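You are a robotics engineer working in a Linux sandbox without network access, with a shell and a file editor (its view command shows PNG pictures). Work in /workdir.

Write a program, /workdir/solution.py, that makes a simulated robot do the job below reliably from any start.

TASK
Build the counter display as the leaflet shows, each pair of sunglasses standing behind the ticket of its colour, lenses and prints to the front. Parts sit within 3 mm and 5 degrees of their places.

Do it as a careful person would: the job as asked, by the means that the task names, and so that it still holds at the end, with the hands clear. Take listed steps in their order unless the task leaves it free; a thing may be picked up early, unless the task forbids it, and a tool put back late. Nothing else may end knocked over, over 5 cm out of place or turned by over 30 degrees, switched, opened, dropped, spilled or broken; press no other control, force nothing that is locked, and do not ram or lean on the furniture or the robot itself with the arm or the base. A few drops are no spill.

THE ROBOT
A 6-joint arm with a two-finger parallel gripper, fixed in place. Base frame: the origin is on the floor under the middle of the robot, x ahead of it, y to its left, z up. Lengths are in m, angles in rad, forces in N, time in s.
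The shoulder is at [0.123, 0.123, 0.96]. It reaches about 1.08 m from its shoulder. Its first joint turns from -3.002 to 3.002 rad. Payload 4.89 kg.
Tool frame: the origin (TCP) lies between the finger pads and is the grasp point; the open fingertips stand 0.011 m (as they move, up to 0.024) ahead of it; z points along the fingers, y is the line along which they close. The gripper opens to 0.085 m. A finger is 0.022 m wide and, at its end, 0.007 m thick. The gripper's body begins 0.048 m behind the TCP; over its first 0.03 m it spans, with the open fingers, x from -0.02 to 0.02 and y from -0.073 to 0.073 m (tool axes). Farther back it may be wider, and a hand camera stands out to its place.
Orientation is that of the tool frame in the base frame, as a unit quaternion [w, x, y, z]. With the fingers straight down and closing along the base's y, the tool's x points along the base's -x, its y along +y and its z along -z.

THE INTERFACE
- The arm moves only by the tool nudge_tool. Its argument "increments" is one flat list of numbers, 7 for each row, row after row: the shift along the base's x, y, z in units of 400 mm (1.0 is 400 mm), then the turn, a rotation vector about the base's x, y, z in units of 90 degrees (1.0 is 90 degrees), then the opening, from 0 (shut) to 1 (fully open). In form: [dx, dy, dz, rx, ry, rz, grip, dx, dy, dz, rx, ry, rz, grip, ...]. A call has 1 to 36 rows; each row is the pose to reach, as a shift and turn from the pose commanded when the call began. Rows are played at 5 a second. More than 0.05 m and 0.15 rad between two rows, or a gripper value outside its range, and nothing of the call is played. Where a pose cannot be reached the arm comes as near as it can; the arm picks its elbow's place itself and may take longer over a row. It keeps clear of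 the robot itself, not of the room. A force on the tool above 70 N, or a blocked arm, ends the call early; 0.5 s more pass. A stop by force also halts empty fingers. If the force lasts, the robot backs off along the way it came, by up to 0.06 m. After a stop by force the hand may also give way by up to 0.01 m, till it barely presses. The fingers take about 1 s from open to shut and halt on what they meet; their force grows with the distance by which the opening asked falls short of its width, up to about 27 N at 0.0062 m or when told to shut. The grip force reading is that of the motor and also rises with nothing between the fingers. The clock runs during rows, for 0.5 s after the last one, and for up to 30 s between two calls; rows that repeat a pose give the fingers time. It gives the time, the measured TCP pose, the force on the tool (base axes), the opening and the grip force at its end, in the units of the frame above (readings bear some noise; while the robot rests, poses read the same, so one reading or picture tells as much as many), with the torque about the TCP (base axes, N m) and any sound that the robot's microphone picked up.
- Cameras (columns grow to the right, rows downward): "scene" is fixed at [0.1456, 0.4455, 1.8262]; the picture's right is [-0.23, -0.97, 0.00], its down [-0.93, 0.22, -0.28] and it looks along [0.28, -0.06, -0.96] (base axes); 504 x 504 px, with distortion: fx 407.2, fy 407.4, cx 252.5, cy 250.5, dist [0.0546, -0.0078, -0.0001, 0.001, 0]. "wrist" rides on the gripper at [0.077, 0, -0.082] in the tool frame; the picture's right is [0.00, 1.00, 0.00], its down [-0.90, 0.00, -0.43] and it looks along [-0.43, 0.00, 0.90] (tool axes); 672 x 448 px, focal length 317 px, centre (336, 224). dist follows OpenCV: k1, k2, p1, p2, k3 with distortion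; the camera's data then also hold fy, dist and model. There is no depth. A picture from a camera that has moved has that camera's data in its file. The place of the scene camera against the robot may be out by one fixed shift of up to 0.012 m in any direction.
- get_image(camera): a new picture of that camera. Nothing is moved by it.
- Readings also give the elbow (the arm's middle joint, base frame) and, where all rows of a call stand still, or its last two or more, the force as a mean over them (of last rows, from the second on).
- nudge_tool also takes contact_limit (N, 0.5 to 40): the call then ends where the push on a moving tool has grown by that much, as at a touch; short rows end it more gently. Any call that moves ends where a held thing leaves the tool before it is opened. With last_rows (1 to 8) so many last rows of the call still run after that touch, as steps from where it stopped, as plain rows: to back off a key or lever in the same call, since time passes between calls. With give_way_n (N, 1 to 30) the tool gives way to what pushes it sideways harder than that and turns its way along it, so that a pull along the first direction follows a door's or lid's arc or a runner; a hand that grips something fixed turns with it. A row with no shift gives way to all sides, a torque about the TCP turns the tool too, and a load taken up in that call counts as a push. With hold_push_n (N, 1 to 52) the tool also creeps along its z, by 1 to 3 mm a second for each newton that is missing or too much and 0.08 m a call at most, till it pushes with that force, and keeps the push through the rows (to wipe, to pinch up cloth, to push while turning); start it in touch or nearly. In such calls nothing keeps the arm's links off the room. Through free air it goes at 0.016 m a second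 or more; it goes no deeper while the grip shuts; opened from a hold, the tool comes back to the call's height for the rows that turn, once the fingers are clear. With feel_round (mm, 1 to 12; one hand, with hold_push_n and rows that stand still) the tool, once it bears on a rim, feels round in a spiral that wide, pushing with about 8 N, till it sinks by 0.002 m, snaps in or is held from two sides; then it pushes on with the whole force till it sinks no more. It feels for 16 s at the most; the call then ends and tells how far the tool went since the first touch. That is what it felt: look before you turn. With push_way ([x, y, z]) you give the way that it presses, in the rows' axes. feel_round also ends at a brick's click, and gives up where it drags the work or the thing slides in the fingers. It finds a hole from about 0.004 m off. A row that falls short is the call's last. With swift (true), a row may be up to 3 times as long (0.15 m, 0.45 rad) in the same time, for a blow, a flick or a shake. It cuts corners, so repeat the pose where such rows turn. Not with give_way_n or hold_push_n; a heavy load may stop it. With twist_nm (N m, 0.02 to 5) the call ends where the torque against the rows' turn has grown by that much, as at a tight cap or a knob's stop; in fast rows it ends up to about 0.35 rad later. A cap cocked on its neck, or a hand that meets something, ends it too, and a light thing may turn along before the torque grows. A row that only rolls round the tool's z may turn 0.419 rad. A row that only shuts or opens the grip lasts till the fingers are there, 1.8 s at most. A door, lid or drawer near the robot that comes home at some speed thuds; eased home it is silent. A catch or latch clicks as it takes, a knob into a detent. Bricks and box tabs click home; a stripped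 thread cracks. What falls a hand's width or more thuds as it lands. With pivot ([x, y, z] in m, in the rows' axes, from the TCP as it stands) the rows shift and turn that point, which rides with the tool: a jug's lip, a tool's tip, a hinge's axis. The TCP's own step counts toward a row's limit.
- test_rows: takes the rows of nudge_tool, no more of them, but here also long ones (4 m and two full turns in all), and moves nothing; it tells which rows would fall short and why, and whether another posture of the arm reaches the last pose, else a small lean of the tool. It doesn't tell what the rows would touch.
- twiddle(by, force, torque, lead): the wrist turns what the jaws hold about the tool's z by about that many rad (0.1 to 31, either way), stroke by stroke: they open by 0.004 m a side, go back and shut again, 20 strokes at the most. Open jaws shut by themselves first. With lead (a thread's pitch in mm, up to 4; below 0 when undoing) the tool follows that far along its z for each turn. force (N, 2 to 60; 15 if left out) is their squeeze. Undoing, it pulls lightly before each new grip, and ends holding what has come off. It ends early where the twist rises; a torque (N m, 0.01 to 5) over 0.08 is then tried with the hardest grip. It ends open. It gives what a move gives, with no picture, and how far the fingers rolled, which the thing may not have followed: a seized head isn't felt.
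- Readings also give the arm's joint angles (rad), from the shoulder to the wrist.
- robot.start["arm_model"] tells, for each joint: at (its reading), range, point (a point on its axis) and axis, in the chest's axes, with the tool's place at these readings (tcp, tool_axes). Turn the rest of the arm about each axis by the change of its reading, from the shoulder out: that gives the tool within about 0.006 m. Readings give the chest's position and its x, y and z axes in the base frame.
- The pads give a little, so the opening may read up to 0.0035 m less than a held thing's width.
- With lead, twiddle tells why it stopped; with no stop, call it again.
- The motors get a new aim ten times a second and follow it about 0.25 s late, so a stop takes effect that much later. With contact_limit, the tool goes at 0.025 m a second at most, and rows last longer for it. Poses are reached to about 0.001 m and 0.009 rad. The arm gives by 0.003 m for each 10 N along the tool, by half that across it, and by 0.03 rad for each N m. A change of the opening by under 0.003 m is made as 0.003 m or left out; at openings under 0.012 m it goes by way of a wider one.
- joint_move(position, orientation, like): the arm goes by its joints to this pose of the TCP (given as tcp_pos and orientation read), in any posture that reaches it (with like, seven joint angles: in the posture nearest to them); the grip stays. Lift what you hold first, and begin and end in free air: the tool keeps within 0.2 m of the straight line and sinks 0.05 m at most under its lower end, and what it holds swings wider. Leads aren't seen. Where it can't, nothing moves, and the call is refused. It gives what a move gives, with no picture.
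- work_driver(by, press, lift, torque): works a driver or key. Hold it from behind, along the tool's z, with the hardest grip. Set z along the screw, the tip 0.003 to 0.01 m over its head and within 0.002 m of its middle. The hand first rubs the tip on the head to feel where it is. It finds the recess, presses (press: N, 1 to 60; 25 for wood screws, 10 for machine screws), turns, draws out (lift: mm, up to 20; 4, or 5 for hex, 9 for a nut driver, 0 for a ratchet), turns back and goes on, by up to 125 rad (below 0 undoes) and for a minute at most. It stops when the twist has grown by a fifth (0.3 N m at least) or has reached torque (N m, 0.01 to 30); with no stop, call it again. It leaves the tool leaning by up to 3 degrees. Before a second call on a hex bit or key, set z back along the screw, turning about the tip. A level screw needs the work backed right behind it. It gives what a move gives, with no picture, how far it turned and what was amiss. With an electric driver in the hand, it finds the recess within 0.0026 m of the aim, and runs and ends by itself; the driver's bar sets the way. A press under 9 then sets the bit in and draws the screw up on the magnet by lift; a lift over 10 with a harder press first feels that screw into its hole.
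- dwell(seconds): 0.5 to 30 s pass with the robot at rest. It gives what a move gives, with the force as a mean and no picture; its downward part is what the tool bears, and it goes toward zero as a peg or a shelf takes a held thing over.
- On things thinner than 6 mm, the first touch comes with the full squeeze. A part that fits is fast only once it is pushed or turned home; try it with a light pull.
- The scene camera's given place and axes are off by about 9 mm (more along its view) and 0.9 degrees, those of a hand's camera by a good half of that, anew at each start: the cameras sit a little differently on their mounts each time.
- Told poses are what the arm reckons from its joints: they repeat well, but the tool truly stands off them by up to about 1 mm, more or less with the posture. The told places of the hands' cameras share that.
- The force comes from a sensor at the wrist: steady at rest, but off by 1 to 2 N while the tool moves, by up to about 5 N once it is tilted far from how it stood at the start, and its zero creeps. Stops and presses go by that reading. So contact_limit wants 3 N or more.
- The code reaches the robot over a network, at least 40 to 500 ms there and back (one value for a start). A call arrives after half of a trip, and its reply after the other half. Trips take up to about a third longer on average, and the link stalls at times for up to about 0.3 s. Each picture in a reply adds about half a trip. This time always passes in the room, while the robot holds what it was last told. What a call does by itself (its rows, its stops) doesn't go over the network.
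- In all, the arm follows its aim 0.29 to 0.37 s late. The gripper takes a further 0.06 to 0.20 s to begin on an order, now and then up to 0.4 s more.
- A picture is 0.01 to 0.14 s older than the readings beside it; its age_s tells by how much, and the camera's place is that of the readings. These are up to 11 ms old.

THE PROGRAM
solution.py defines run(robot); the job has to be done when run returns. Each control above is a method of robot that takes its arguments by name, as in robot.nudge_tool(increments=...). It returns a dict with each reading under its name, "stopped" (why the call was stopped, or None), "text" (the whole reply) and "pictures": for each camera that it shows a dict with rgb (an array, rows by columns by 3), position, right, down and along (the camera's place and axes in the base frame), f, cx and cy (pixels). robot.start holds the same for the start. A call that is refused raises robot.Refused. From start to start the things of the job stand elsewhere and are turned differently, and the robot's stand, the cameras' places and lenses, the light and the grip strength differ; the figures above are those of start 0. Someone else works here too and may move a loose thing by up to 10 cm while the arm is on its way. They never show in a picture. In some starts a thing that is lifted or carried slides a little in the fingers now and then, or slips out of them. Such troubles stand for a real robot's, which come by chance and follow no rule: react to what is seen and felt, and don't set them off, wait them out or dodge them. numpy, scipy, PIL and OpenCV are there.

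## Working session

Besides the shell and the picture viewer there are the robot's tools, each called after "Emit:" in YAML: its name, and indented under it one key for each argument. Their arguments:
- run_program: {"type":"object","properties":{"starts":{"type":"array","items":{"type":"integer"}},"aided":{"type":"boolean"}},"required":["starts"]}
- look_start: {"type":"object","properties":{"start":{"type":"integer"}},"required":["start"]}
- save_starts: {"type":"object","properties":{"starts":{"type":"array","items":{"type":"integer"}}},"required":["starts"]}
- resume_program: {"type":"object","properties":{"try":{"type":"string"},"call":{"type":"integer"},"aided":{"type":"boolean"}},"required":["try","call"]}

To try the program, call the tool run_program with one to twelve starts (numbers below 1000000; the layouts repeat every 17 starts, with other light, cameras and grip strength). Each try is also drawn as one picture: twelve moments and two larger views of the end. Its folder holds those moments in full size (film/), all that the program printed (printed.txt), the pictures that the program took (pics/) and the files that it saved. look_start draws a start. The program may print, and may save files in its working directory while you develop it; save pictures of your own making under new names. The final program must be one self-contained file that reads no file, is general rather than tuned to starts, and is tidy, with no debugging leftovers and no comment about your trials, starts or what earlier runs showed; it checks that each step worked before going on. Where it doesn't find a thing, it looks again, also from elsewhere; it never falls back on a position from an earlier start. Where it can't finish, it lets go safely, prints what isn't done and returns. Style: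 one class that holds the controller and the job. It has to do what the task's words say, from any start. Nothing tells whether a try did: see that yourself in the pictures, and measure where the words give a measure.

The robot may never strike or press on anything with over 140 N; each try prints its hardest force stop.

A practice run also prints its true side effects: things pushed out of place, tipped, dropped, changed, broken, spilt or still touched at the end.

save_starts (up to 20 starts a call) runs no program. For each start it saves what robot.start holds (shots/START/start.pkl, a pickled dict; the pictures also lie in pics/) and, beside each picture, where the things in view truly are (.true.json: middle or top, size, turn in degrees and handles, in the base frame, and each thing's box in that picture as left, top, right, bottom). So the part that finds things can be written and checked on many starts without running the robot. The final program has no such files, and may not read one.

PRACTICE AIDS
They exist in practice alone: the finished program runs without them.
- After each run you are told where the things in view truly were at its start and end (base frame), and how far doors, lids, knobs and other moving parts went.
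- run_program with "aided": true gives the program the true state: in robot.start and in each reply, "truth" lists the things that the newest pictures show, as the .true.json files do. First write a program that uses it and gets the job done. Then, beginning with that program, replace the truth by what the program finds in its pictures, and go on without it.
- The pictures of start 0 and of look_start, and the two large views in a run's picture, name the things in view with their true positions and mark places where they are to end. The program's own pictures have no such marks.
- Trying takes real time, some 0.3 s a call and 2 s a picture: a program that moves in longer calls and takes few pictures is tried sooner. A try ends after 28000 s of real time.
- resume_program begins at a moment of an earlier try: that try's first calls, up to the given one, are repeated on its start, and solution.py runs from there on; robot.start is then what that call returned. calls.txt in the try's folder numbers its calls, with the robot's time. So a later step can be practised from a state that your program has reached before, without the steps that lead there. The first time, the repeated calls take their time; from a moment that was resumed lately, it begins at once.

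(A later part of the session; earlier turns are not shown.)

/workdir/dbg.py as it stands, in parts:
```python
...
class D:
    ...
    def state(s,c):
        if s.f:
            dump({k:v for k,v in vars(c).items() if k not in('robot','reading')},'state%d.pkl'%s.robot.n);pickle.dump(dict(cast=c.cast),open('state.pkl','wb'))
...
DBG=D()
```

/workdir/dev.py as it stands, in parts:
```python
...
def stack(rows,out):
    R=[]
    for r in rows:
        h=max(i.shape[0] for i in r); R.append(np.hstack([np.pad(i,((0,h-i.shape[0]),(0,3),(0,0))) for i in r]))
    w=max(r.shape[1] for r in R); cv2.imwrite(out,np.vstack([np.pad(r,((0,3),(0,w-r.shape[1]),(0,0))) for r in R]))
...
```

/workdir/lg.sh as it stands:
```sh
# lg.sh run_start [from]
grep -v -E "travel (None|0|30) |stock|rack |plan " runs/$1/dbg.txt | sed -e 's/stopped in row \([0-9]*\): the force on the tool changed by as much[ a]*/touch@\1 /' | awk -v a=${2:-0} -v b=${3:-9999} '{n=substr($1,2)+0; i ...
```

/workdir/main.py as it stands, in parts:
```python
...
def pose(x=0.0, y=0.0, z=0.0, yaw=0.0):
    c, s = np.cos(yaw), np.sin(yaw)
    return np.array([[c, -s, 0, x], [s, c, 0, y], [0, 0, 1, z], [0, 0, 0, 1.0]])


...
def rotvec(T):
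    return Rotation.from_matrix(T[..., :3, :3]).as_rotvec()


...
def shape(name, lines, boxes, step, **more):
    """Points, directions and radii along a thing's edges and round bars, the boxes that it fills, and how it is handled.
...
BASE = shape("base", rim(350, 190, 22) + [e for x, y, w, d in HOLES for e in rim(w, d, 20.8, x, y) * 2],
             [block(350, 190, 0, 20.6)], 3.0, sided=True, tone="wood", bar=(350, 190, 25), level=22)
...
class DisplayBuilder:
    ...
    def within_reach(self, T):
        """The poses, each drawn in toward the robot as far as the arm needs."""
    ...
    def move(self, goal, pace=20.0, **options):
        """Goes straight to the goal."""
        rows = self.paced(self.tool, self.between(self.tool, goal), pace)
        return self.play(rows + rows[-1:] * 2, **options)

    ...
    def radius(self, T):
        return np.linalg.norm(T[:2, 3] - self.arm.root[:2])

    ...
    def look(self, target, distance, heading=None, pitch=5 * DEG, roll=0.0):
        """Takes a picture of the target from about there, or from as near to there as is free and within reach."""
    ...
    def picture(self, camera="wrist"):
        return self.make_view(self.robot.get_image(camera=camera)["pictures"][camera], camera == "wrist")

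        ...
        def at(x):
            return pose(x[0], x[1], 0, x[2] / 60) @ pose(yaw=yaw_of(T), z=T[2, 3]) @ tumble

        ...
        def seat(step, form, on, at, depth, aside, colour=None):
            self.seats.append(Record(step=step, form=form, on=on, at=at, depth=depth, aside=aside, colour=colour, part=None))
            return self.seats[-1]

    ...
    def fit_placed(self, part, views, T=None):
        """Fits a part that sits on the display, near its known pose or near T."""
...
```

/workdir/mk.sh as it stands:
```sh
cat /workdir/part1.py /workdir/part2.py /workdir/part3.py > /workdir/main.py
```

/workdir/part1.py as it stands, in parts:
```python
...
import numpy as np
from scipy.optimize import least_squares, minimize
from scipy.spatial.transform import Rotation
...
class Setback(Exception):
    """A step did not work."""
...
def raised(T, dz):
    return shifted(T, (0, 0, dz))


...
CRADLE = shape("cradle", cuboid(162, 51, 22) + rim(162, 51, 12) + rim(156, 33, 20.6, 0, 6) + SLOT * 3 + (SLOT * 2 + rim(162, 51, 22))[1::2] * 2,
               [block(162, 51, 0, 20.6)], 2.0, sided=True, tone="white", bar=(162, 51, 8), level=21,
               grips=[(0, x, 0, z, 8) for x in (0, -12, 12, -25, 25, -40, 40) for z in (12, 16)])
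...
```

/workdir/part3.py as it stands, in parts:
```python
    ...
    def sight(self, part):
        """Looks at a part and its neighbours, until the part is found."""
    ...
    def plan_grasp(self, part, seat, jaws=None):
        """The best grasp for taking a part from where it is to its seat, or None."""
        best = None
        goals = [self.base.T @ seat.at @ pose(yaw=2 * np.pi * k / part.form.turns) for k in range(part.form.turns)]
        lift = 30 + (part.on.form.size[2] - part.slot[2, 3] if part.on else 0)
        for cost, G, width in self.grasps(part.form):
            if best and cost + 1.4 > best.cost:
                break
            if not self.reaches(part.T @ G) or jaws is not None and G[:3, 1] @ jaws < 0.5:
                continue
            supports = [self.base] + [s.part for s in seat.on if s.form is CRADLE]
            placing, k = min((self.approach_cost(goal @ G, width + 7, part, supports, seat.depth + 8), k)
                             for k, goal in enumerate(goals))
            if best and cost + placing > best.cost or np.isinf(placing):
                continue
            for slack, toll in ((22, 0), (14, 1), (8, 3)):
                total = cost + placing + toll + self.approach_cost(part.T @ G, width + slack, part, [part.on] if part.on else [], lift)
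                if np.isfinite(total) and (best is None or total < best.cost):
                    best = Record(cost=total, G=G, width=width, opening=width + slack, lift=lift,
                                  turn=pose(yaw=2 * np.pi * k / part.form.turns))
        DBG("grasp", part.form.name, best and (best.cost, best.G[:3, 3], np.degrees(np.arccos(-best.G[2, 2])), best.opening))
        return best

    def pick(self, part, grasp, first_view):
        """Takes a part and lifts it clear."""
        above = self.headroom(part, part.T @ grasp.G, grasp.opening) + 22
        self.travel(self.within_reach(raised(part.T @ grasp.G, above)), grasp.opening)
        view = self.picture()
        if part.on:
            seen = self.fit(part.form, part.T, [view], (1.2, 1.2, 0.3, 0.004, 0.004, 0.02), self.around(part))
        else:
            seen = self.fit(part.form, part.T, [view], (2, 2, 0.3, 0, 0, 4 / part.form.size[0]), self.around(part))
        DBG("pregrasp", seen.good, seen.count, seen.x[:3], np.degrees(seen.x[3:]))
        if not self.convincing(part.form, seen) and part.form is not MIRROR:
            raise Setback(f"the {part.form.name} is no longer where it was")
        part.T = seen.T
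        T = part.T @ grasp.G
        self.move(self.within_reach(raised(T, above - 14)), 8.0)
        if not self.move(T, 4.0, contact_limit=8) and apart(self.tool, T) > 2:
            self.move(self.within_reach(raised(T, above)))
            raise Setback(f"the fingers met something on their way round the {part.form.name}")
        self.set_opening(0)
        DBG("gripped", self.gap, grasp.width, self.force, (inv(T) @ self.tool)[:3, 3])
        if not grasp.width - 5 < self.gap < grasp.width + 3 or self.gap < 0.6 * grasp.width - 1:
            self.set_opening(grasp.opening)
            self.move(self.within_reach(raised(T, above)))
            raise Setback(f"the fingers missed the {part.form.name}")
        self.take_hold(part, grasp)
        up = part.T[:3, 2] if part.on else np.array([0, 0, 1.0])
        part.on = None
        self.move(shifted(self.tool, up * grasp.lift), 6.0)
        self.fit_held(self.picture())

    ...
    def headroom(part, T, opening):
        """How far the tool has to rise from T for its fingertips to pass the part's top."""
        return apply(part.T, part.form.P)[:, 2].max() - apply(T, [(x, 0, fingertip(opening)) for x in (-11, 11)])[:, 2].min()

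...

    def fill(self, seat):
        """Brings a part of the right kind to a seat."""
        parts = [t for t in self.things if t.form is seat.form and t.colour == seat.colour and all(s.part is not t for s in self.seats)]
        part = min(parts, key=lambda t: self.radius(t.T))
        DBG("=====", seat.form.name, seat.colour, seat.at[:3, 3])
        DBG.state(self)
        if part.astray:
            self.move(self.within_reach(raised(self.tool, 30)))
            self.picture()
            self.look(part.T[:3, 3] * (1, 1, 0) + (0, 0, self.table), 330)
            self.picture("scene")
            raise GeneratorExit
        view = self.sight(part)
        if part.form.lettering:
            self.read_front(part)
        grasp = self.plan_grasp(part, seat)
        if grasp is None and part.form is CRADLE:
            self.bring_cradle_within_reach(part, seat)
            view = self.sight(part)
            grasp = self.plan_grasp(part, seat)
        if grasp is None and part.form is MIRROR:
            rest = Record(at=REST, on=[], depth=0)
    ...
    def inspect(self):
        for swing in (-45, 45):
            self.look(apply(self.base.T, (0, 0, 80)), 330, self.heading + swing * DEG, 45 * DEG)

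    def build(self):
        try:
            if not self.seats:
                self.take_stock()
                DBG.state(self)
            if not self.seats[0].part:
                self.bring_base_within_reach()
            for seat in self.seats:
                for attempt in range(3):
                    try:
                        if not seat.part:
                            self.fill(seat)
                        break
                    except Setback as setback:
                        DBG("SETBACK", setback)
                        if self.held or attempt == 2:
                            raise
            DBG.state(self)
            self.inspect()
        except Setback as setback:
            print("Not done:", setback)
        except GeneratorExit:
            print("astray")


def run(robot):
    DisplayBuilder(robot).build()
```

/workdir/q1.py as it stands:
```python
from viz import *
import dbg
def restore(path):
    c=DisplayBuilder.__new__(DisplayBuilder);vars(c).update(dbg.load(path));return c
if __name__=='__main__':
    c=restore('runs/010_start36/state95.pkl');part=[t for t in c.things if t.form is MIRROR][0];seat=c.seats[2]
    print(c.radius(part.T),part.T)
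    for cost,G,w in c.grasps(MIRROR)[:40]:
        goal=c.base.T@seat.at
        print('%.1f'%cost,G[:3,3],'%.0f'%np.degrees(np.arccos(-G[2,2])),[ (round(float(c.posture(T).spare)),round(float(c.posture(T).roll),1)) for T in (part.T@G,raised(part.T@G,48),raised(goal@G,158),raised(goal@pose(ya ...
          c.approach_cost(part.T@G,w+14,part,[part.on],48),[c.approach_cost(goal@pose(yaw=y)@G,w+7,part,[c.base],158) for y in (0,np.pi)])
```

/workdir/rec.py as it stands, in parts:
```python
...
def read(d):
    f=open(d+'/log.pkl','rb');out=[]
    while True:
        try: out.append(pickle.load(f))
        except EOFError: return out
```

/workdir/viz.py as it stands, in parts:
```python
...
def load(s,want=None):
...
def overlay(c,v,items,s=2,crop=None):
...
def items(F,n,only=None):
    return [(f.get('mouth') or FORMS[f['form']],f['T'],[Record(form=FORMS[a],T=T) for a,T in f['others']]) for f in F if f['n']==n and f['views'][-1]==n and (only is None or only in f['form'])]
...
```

View /workdir/runs/016_start40/film.png

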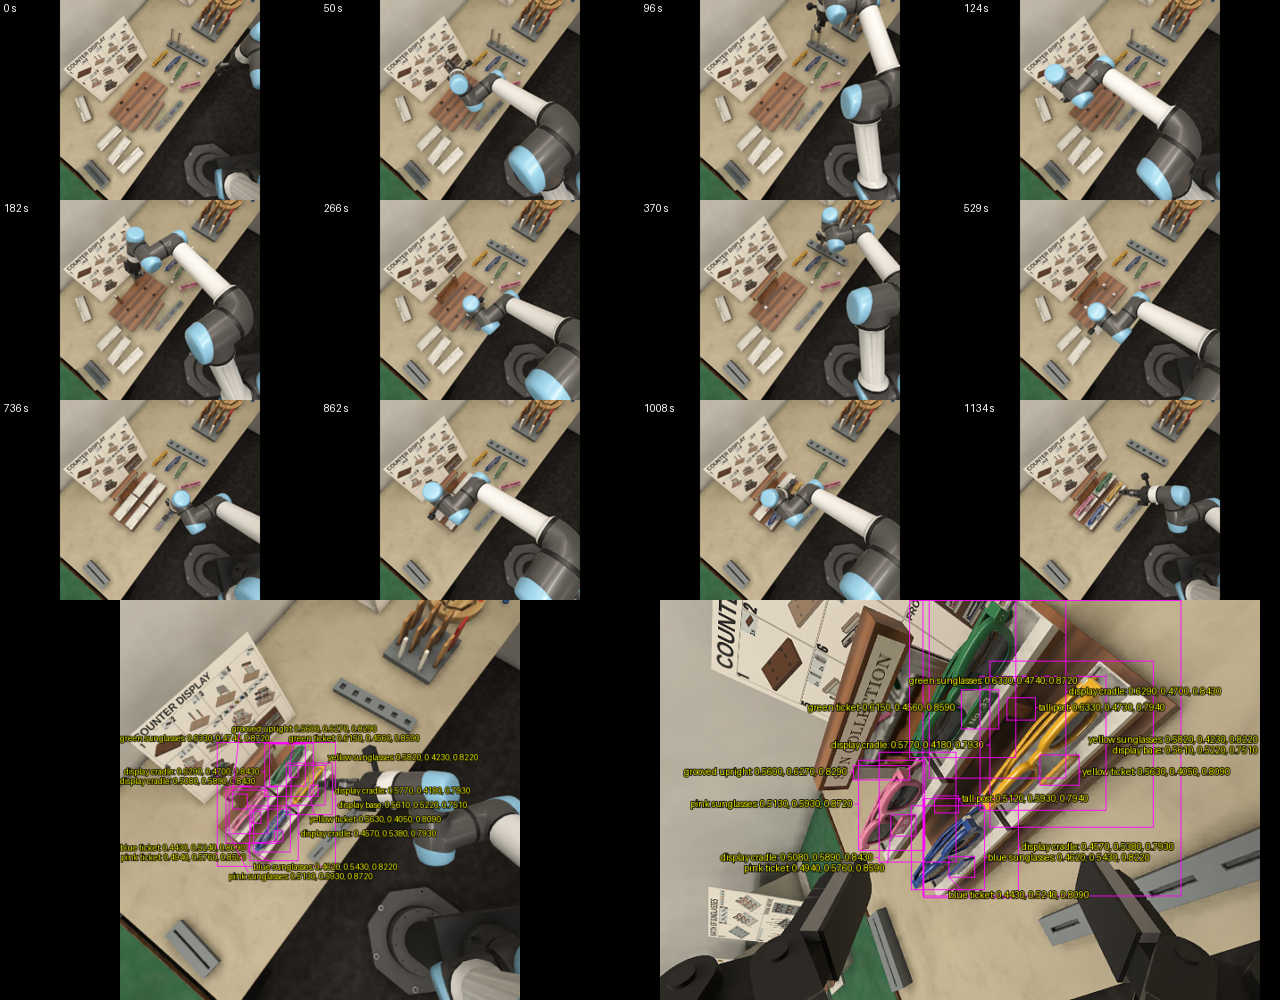

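```bash
cd /workdir && cat > sm.sh <<'EOF'
# sm.sh run_start : compact summary
grep -E "=====|insert|SLID|SETBACK|placed|moved\?|draw|rested|NOTE" runs/$1/dbg.txt | sed -e 's/ None//' | awk '/=====/{printf "\n%s %s %s:",$1,$3,($4~/^\[/?"":$4);next} /insert/{printf " ins%s,%s=%s",$3,$4,$5;next} /placed/{sub(/.*placed [a-z ]*/,"");printf " P %s",$0;next} {printf "\n    %s\n    ",$0}' | cut -c1-220; echo
EOF
sh sm.sh 016_start40; sh sm.sh 016_start41; sh lg.sh 016_start42 270; sh lg.sh 016_start41 505
```

```text
#35 upright : ins(0,0)=0.31 P 0.81 268 [-0.34 0.61 -0.03] [0.15 0.02 -0.02]
#56 upright : ins(0,0)=0.56 P 0.77 272 [-1.33 -0.66 0.05] [-0.13 0.13 -0.26]
#76 mirror : ins(0,0)=0.17 P 0.81 278 [-2.51 -1.22 -0.19] [0.17 -0.30 0.03]
#97 header : ins(0,0)=1.09 P 0.90 212 [2.04 -0.82 0.40] [0.04 -0.05 -0.18]
#121 tall post: ins(0,0)=-1.24 P 0.91 185 [1.20 -1.22 0.01] [0.02 -0.28 0.23]
#142 tall post: ins(0,0)=-1.04 P 0.91 190 [0.69 -0.76 0.01] [0.03 -0.29 -0.36]
#165 short post: ins(0,0)=-0.60 P 0.98 121 [-0.39 -0.44 0.05] [-0.02 0.00 -0.01]
#188 short post: ins(0,0)=-1.02 P 0.90 120 [0.10 -0.93 0.02] [-0.06 -0.06 -0.14]
#208 cradle : ins(0,0)=-0.41 P 0.94 700 [-0.23 0.32 -0.09] [0.22 -0.16 0.08]
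#230 cradle : ins(0,0)=-0.30 P 0.90 674 [-0.76 0.05 -0.08] [0.24 -0.16 -0.18]
#253 cradle : ins(0,0)=-0.09 P 0.87 738 [-1.14 0.77 0.11] [0.09 -0.14 0.06]
#275 cradle : ins(0,0)=-0.11 P 0.77 738 [-0.81 0.42 -0.19] [-0.19 0.10 -0.11]
#296 ticket blue: ins(0,0)=1.19 P 0.85 150 [-0.02 0.20 -0.19] [0.19 0.25 -0.85]
#319 ticket yellow: ins(0,0)=1.49 P 0.93 152 [-1.21 0.06 -0.09] [0.31 -0.07 0.25]
#343 ticket pink: ins(0,0)=1.23 P 0.90 152 [-1.15 0.55 0.07] [0.25 0.23 0.09]
#368 ticket green: ins(0,0)=1.69 P 0.95 149 [-0.92 1.21 -0.25] [0.03 0.17 -0.56]
#391 sunglasses blue: ins(0,0)=0.93 P 0.83 681 [0.20 1.25 0.53] [0.39 0.01 0.07]
#415 sunglasses yellow: ins(0,0)=0.92 P 0.80 681 [-0.30 1.07 0.41] [0.14 0.00 -0.19]
#438 sunglasses pink: ins(0,0)=0.94 P 0.79 619 [1.22 0.85 0.58] [0.22 -0.11 -0.25]
#461 sunglasses green: ins(0,0)=0.55 P 0.84 557 [-1.13 1.15 0.00] [0.05 -0.01 -0.07]


#49 upright :
    #60 held upright  (0.44 0.71 [0.19 0.14 -0.12] 0.29) (0.69 0.84 [0.18 0.11 2.61] 0.00) SLID
     ins(0,0)=0.38 P 0.90 266 [0.12 0.36 0.13] [0.08 0.02 0.18]
#69 upright : ins(0,0)=0.84 P 0.85 266 [0.03 0.85 0.28] [0.08 -0.03 0.22]
#89 mirror : ins(0,0)=-0.27 P 0.80 171 [0.34 0.51 -0.06] [-0.08 -0.02 0.07]
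#113 header : ins(0,0)=1.93 P 1.00 210 [2.53 -0.04 0.21] [-0.04 -0.11 -0.09]
#135 tall post: ins(0,0)=-0.15 P 0.94 185 [-0.14 -0.21 0.07] [-0.16 0.03 0.25]
#156 tall post: ins(0,0)=-0.12 P 0.94 184 [0.27 -0.38 0.11] [-0.07 0.08 -0.16]
#177 short post: ins(0,0)=-0.14 P 0.95 118 [-0.20 0.06 0.07] [-0.07 0.04 0.33]
#197 short post: ins(0,0)=0.06 P 0.97 118 [-0.03 -0.49 0.08] [-0.09 -0.09 -0.10]
#220 cradle : ins(0,0)=0.27 P 0.98 670 [0.08 0.00 0.11] [0.18 -0.07 -0.11]
#240 cradle : ins(0,0)=0.08 P 0.95 670 [-0.09 -0.44 0.09] [-0.03 -0.10 -0.07]
#263 cradle : ins(0,0)=-0.09 P 0.95 738 [0.69 1.22 0.15] [-0.02 -0.05 0.07]
#284 cradle :
    #296 held cradle  (0.17 0.27 [-0.38 -0.21 -1.25] 0.02) (0.55 0.83 [-0.97 0.04 0.87] 6.64) SLID
     ins(0,0)=0.04 P 0.93 738 [0.16 0.94 0.01] [-0.19 0.06 0.31]
#308 ticket blue: ins(0,0)=0.83 P 0.90 156 [-0.27 -0.06 -0.46] [-0.07 0.22 1.16]
#330 ticket yellow: ins(0,0)=4.64 ins(0,0)=5.27 ins(1.20,0)=5.17 ins(-1.20,0)=4.47 ins(0,1.20)=5.27 ins(0,-1.20)=1.57 P 0.75 159 [-1.01 -0.50 -0.40] [0.08 0.03 -1.45]
#392 ticket pink: ins(0,0)=1.55 P 0.93 166 [0.08 1.33 -0.11] [0.12 -0.11 -0.20]
#414 ticket green: ins(0,0)=1.40 P 0.90 157 [-0.25 0.50 -0.30] [-0.15 0.25 1.51]
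#437 sunglasses blue: ins(0,0)=1.23 P 0.84 674 [1.87 1.50 0.06] [0.38 -0.10 -0.60]
#462 sunglasses yellow: ins(0,0)=0.90 P 0.82 771 [-0.02 0.31 -0.03] [-0.22 -0.01 0.03]
#485 sunglasses pink: ins(0,0)=1.00 P 0.79 633 [1.58 0.38 0.27] [-0.06 -0.01 -0.44]
#509 sunglasses green:
    #518 SETBACK the sunglasses left the fingers
    
#518 sunglasses green:

#271 grasp cradle None
#271 grasp cradle None
#271 grasp cradle None
#271 grasp cradle None
#271 grasp cradle None
#271 grasp cradle None
#271 grasp cradle None
#271 grasp cradle None
#271 grasp cradle None
#271 grasp cradle None
#271 grasp cradle None
#271 grasp cradle None
#271 grasp cradle None
#271 grasp cradle None
#271 SETBACK the cradle cannot be drawn within reach
#271 ===== cradle None [85.0 10.0 92.0]
#273 grasp cradle None
#273 grasp cradle None
#273 grasp cradle None
#273 grasp cradle None
#273 grasp cradle None
#273 grasp cradle None
#273 grasp cradle None
#273 grasp cradle None
#273 grasp cradle None
#273 grasp cradle None
#273 grasp cradle None
#273 grasp cradle None
#273 grasp cradle None
#273 grasp cradle None
#273 SETBACK the cradle cannot be drawn within reach
#273 ===== cradle None [85.0 10.0 92.0]
#275 grasp cradle None
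#275 grasp cradle None
#275 grasp cradle None
#275 grasp cradle None
#275 grasp cradle None
#275 grasp cradle None
#275 grasp cradle None
#275 grasp cradle None
#275 grasp cradle None
#275 grasp cradle None
#275 grasp cradle None
#275 grasp cradle None
#275 grasp cradle None
#275 grasp cradle None
#275 SETBACK the cradle cannot be drawn within reach
#505 insert (0 0) 1.00 [-0.70 -1.30 0.70] [-0.51 -0.35 1.16]
#509 placed sunglasses 0.79 633 [1.58 0.38 0.27] [-0.06 -0.01 -0.44]
#509 ===== sunglasses green [85.0 16.0 108.0]
#512 grasp sunglasses (14.8 [33.6 -0.29 50.3] 32.0 47.4)
#514 pregrasp 0.84 582 [-0.05 -0.22 0.17] [0.00 -0.00 -0.14]
#517 gripped 25.2 25.4 [1.20 0.10 -0.90] [-0.12 0.16 0.04]
#518   move stopped in row 8: the held thing left the tool; the commande [0.00 0.20 0.70] gap 0.00 F [0.60 0.20 -1.40] ()
#518 SETBACK the sunglasses left the fingers
#518 ===== sunglasses green [85.0 16.0 108.0]
```

```bash
cd /workdir && sh lg.sh 016_start41 284 300 | grep -v align; sh lg.sh 016_start41 334 358;  python3 viz.py 41 0.8 2 292 296 514 522
```

```text
#284 placed cradle 0.95 738 [0.69 1.22 0.15] [-0.02 -0.05 0.07]
#284 ===== cradle None [85.0 10.0 92.0]
#287 grasp cradle (13.0 [41.8 -0.00 24.8] 8.00 73.0)
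#289 pregrasp 0.90 738 [-0.49 -0.06 0.22] [-0.00 0.00 -0.01]
#292 gripped 51.3 51.0 [0.40 -0.80 -0.40] [0.17 -0.01 -0.61]
#294 held cradle  (0.59 0.92 [-0.16 0.06 -0.02] -0.34) 
#294 travel 120 0 1.50 [22.7 7.28]
#296 held cradle  (0.17 0.27 [-0.38 -0.21 -1.25] 0.02) (0.55 0.83 [-0.97 0.04 0.87] 6.64) SLID
#298 held cradle  (0.53 0.88 [-0.04 -0.00 -0.01] -0.01) 
#298 base 0.90 120 [-0.36 -0.63 0.03] 0.25
#298 carrier tall post 0.81 59 [-0.85 1.00 0.13] [-0.16 0.08 -0.17]
#334 lettering ticket yellow 0.11 True
#334 grasp ticket (7.37 [0.00 0.00 39.4] 0.00 25.0)
#336 pregrasp 0.85 149 [0.95 -0.16 0.04] [-0.04 -0.01 -0.43]
#339 gripped 2.90 3.00 [0.30 -0.60 0.20] [-0.38 0.57 0.48]
#341 held ticket  (0.24 1.00 [-0.05 0.20 -0.06] 0.04) 
#343 held ticket  (0.23 1.00 [-0.05 0.11 0.05] -0.05) 
#345 held ticket  (0.24 1.00 [0.06 0.13 1.21] 0.00) 
#345 base 0.99 68 [-0.88 -0.19 0.20] 0.09
#345 carrier cradle 0.90 540 [-0.42 0.09 -0.36] [-0.24 -0.12 -0.22]
#347 align [0.39 -0.47 0.44]
#348 align [-0.51 0.23 0.04]
#349 align [0.09 -0.37 0.14]
#350 align [0.19 0.43 -0.06]
#351   move touch@8 [-0.31 -0.07 3.14] gap 2.90 F [0.00 -1.00 0.70] ()
#351 insert (0 0) 4.64 [0.00 -1.00 0.70] [-0.17 -0.26 4.64]
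#353 held ticket J (0.13 1.00 [0.29 0.16 1.04] 0.51) 
#355 held ticket J (0.12 1.00 [0.29 0.17 1.04] 0.52) (0.15 0.91 [-1.10 0.14 3.68] -2.76) 
#357 held ticket  (0.24 1.00 [0.03 0.12 1.15] -0.01) Traceback (most recent call last):
  File "/workdir/viz.py", line 40, in <module>
    ims=[overlay(c,V[int(a[0])],items(F,int(a[0]),(a[1] or '-') if len(a)>1 else None),s,25 if len(a)>1 else None) for a in specs]
                   ~^^^^^^^^^^^
KeyError: 292
```

View /workdir/v/a.png

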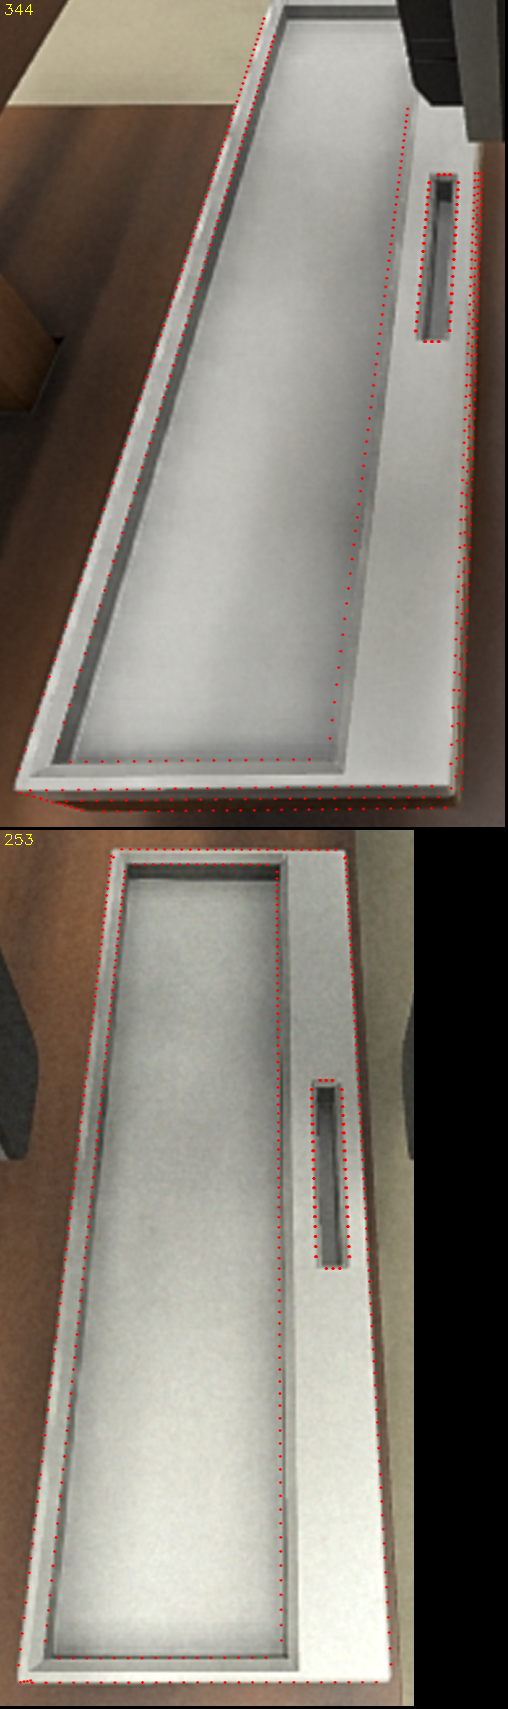

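```bash
cd /workdir && sh lg.sh 016_start41 357 392 | grep -E "insert|carrier|placed|held"; python3 - <<'EOF'
from viz import *
c,V,F,L=load('runs/016_start41',{336,343,345,353,388,392})
ims=[]
for n in (336,343,345,353,392):
    it=[i for i in items(F,n) if i[0] is not BASE]
    im=overlay(c,V[n],it,5);h,w=im.shape[:2];im=im[5*140:5*290,5*280:5*370].copy();cv2.putText(im,str(n),(3,14),0,.5,(0,255,255));ims.append(im)
stack([[i] for i in ims[:4]],'v/a.png')
EOF
```

```text
#357 held ticket  (0.24 1.00 [0.03 0.12 1.15] -0.01) 
#359 held ticket  (0.24 1.00 [0.03 0.12 1.22] -0.01) 
#359 carrier cradle 0.88 546 [-0.30 0.97 -0.48] [-0.22 -0.11 -0.14]
#365 insert (0 0) 5.27 [-0.30 -0.70 0.60] [0.35 -0.18 5.26]
#367 held ticket J (0.12 1.00 [0.31 0.08 1.01] 0.51) (0.16 0.91 [-1.09 0.08 3.64] -2.78) 
#372 insert (1.20 0) 5.17 [-0.30 -0.70 0.40] [0.82 -0.41 5.37]
#374 held ticket J (0.12 0.94 [0.34 -0.06 0.99] 0.42) (0.16 0.86 [-1.08 -0.12 3.59] -2.75) 
#378 insert (-1.20 0) 4.47 [-0.10 -1.20 0.50] [-1.08 -1.49 4.70]
#380 held ticket J (0.12 0.99 [0.35 0.05 0.95] 0.50) (0.17 0.91 [-1.01 0.03 3.51] -2.70) 
#384 insert (0 1.20) 5.27 [-0.10 -0.80 0.50] [-0.56 1.25 5.54]
#386 held ticket J (0.12 1.00 [0.24 -0.03 1.02] 0.30) 
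#388 insert (0 -1.20) 1.57 [0.60 -0.70 0.30] [-0.48 -1.44 1.76]
#392 placed ticket 0.75 159 [-1.01 -0.50 -0.40] [0.08 0.03 -1.45]
```

View /workdir/v/a.png

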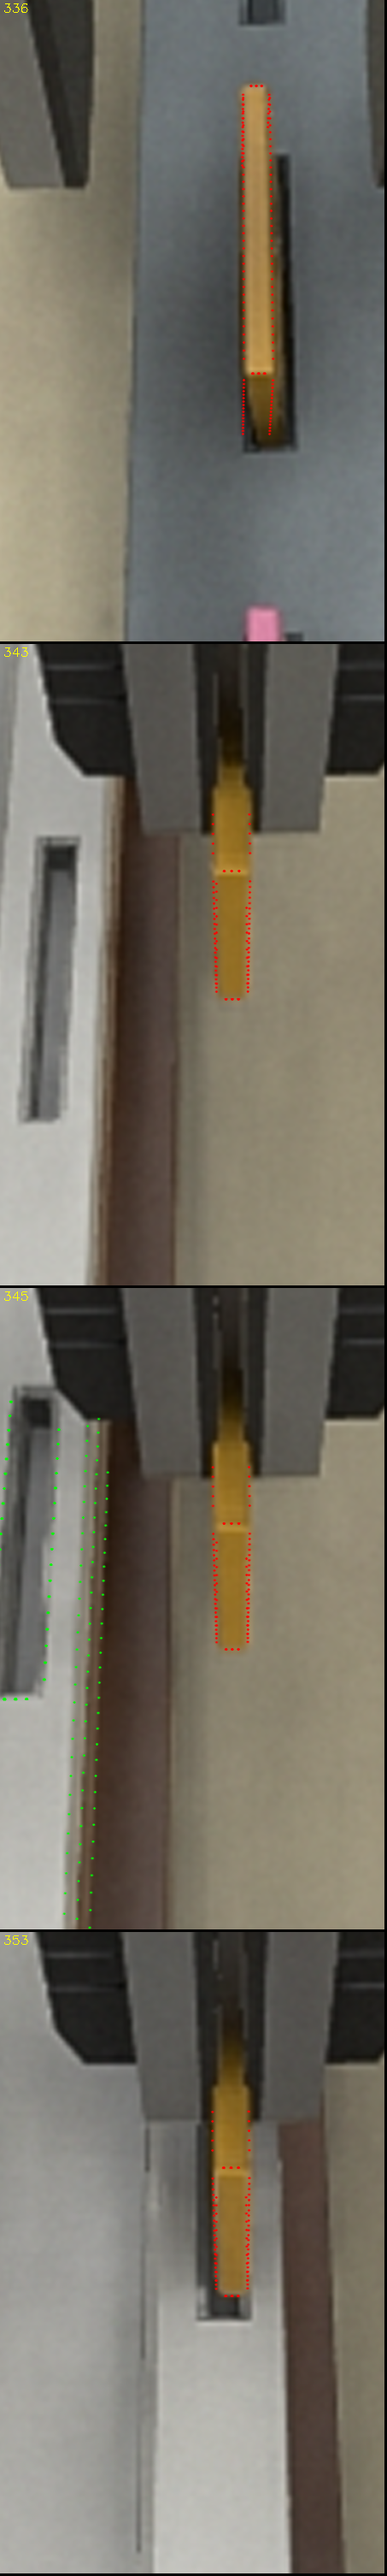

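```bash
cd /workdir && cat > k2.py <<'EOF'
from q1 import *
c0,V,F,L=load('runs/016_start41',set(range(340,393)))
c=restore('runs/016_start41/state330.pkl');seat=c.seats[13];cr=seat.on[0].part
tk=[t for t in c.things if t.form is TICKET and t.colour=='yellow'][0]
for n in sorted(V):
    it=items(F,n,'ticket')
    if not it: continue
    tk.T=it[0][1];s=c.fit_placed(cr,[V[n]])
    rel=inv(s.T@pose(0,-19.5,22))@tk.T
    print(n,'%.2f'%s.good,s.count,'cradle',(inv(cr.T)@s.T)[:3,3],np.degrees(rotvec(inv(cr.T)@s.T)),'ticket in slot',rel[:3,3],np.degrees(rotvec(rel)))
for n in range(345,392):
    tr=L[n][2].get('truth')
    if L[n][0]=='get_image' and tr:
        tr=tr['things'] if isinstance(tr,dict) else tr
        print(n,[(t['name'][:9],t['centre'],t['yaw'],t.get('tilt')) for t in tr if t['name'].startswith('yellow t') or 'cradle' in t['name'] and abs(t['centre'][0]-.585)<.01])
EOF
python3 k2.py
```

```text
341 0.76 150 cradle [-0.69  1.13 -0.11] [-0.33  0.02  0.32] ticket in slot [-114.6  -132.64  -23.56] [5.43 0.42 4.14]
343 0.88 609 cradle [-0.21  0.54 -0.32] [-0.16  0.01 -0.11] ticket in slot [  0.81 -22.14  28.41] [0.21 0.14 0.07]
345 0.90 551 cradle [-0.33  0.53 -0.45] [-0.2  -0.02 -0.15] ticket in slot [  0.68 -22.04   7.26] [0.24 0.21 0.09]
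353 0.94 331 cradle [-0.33  1.44 -0.38] [ 0.   -0.03 -0.06] ticket in slot [-0.67 -0.81  4.13] [ 0.02  0.72 -0.01]
355 0.98 411 cradle [-0.1   1.24 -0.11] [-0.52  0.01  0.02] ticket in slot [-0.74 -1.2  15.66] [ 0.51  0.7  -0.09]
357 0.88 622 cradle [-0.16  1.23 -0.23] [-0.36 -0.01 -0.07] ticket in slot [  1.27 -23.22  27.88] [ 0.34 -0.61  0.02]
359 0.88 553 cradle [-0.22  1.38 -0.48] [-0.19 -0.01 -0.08] ticket in slot [  0.25 -22.77   8.  ] [ 0.3  -0.12  0.04]
367 0.93 352 cradle [-0.06  1.31 -0.27] [-0.3  -0.   -0.17] ticket in slot [ 0.14 -0.3   3.53] [0.09 0.49 0.13]
374 0.96 360 cradle [-0.06  1.5  -0.08] [-0.24  0.01 -0.25] ticket in slot [ 0.76 -0.19  3.99] [0.3  0.27 0.23]
380 0.96 337 cradle [-0.18  1.51 -0.18] [ 0.1  -0.   -0.19] ticket in slot [-1.65 -0.44  4.15] [-0.41  0.44  0.19]
386 0.84 330 cradle [-0.16  0.1   0.14] [0.5  0.03 0.1 ] ticket in slot [-0.76  2.85  3.97] [-0.65  0.7  -0.07]
392 0.99 481 cradle [-0.27  1.   -0.16] [1.28 0.12 0.06] ticket in slot [-0.65 -0.74 -6.9 ] [-1.17 -0.   -1.43]
345 [('display c', [0.584, 0.416, 0.793], -44.0, 0), ('yellow ti', [0.555, 0.386, 0.824], -44.0, 0)]
353 [('display c', [0.585, 0.417, 0.793], -44.0, 0), ('yellow ti', [0.57, 0.403, 0.82], -44.0, 0)]
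355 [('display c', [0.585, 0.417, 0.793], -44.0, 0), ('yellow ti', [0.57, 0.403, 0.832], -44.0, 0)]
357 [('display c', [0.585, 0.417, 0.793], -44.0, 0), ('yellow ti', [0.556, 0.386, 0.844], -44.0, 1)]
359 [('display c', [0.585, 0.417, 0.793], -44.0, 0), ('yellow ti', [0.555, 0.387, 0.824], -44.0, 1)]
367 [('display c', [0.585, 0.417, 0.793], -44.0, 0), ('yellow ti', [0.571, 0.403, 0.82], -44.0, 1)]
374 [('display c', [0.585, 0.417, 0.793], -44.0, 0), ('yellow ti', [0.572, 0.402, 0.82], -44.0, 1)]
380 [('display c', [0.585, 0.417, 0.793], -44.0, 0), ('yellow ti', [0.57, 0.404, 0.82], -44.0, 1)]
386 [('display c', [0.584, 0.416, 0.793], -44.0, 6), ('yellow ti', [0.571, 0.404, 0.82], -44.0, 0)]
389 [('display c', [0.584, 0.417, 0.793], -44.0, 4), ('yellow ti', [0.57, 0.402, 0.811], -44.0, 0)]
```

```bash
cd /workdir && cat > ed.py <<'EOF'
def sub(f,a,b,n=1):
    s=open(f).read(); assert s.count(a)>=1,(f,a); open(f,'w').write(s.replace(a,b) if n==0 else s.replace(a,b,n))
def between(f,a,b,new):
    s=open(f).read(); i=s.index(a); j=s.index(b,i); open(f,'w').write(s[:i]+new+s[j:])
EOF
python3 - <<'EOF'
from ed import *
between('part3.py','    def fill(self, seat):','        view = self.sight(part)\n        if part.form.lettering','''    def choose_part(self, seat):
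        """The part for a seat, such that the parts left over suit the seats left over."""
        parts = [t for t in self.things if t.form is seat.form and t.colour == seat.colour and all(s.part is not t for s in self.seats)]
        seats = [seat] + [s for s in self.seats if s.form is seat.form and s.colour == seat.colour and not s.part and s is not seat]
        if len(parts) == 1 or seat.form is not CRADLE:
            return min(parts, key=lambda t: self.radius(t.T))
        costs = [[getattr(self.plan_grasp(part, s), "cost", 100 + 50 * (s is seat)) for part in parts] for s in seats]
        DBG("NOTE costs", np.array(costs))
        return parts[linear_sum_assignment(costs)[1][0]]

    def fill(self, seat):
        """Brings a part of the right kind to a seat."""
        part = self.choose_part(seat)
        DBG("=====", seat.form.name, seat.colour, seat.at[:3, 3])
        DBG.state(self)
''')
sub('part1.py','import least_squares, minimize','import least_squares, linear_sum_assignment, minimize')
sub('part3.py','supports = [self.base] + [s.part for s in seat.on if s.form is CRADLE]','supports = [self.base] + [s.part for s in seat.on if s.form is CRADLE and s.part]')
sub('part3.py','''        DBG("grasp", part.form.name, best and (best.cost, best.G[:3, 3], np.degrees(np.arccos(-best.G[2, 2])), best.opening))\n''','')
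sub('part3.py','''        above = self.headroom(part, part.T @ grasp.G, grasp.opening) + 22\n''','''        DBG("grasp", grasp.cost, grasp.G[:3, 3], np.degrees(np.arccos(-grasp.G[2, 2])), grasp.opening)
        above = self.headroom(part, part.T @ grasp.G, grasp.opening) + 22\n''')
between('part3.py','                for attempt in range(3):\n                    try:\n                        if not seat.part','            DBG.state(self)\n            self.inspect()','''                for attempt in range(3):
                    try:
                        if not seat.part and all(s.part for s in seat.on):
                            self.fill(seat)
                        break
                    except Setback as setback:
                        DBG("SETBACK", setback)
                        lost = [t for t in self.things if t.astray]
                        if lost:
                            DBG.state(self)
                            DBG("NOTE lost at", lost[0].T[:3, 3])
                            self.move(self.within_reach(raised(self.tool, 30)))
                            self.look(lost[0].T[:3, 3] * (1, 1, 0) + (0, 0, self.table), 330)
                            self.picture("scene")
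                            self.things.remove(lost[0])
                            print("lost", lost[0].form.name)
                            break
                        if self.held or attempt == 2:
                            raise
''')
sub('part3.py','''        if len(parts) == 1 or''','''        if len(parts) < len(seats):
            seats = seats[:len(parts)]
        if not parts:
            raise Setback("no part")
        if len(parts) == 1 or''')
EOF
sed -i 's/|draw|rested/|draw|grasp |rested/; s#/placed/{#/ grasp /{printf " g(x%s t%s)",$4,$7;next} /placed/{#' sm.sh
sh mk.sh; python3 -c "import main"
```

```text
(no output)
```

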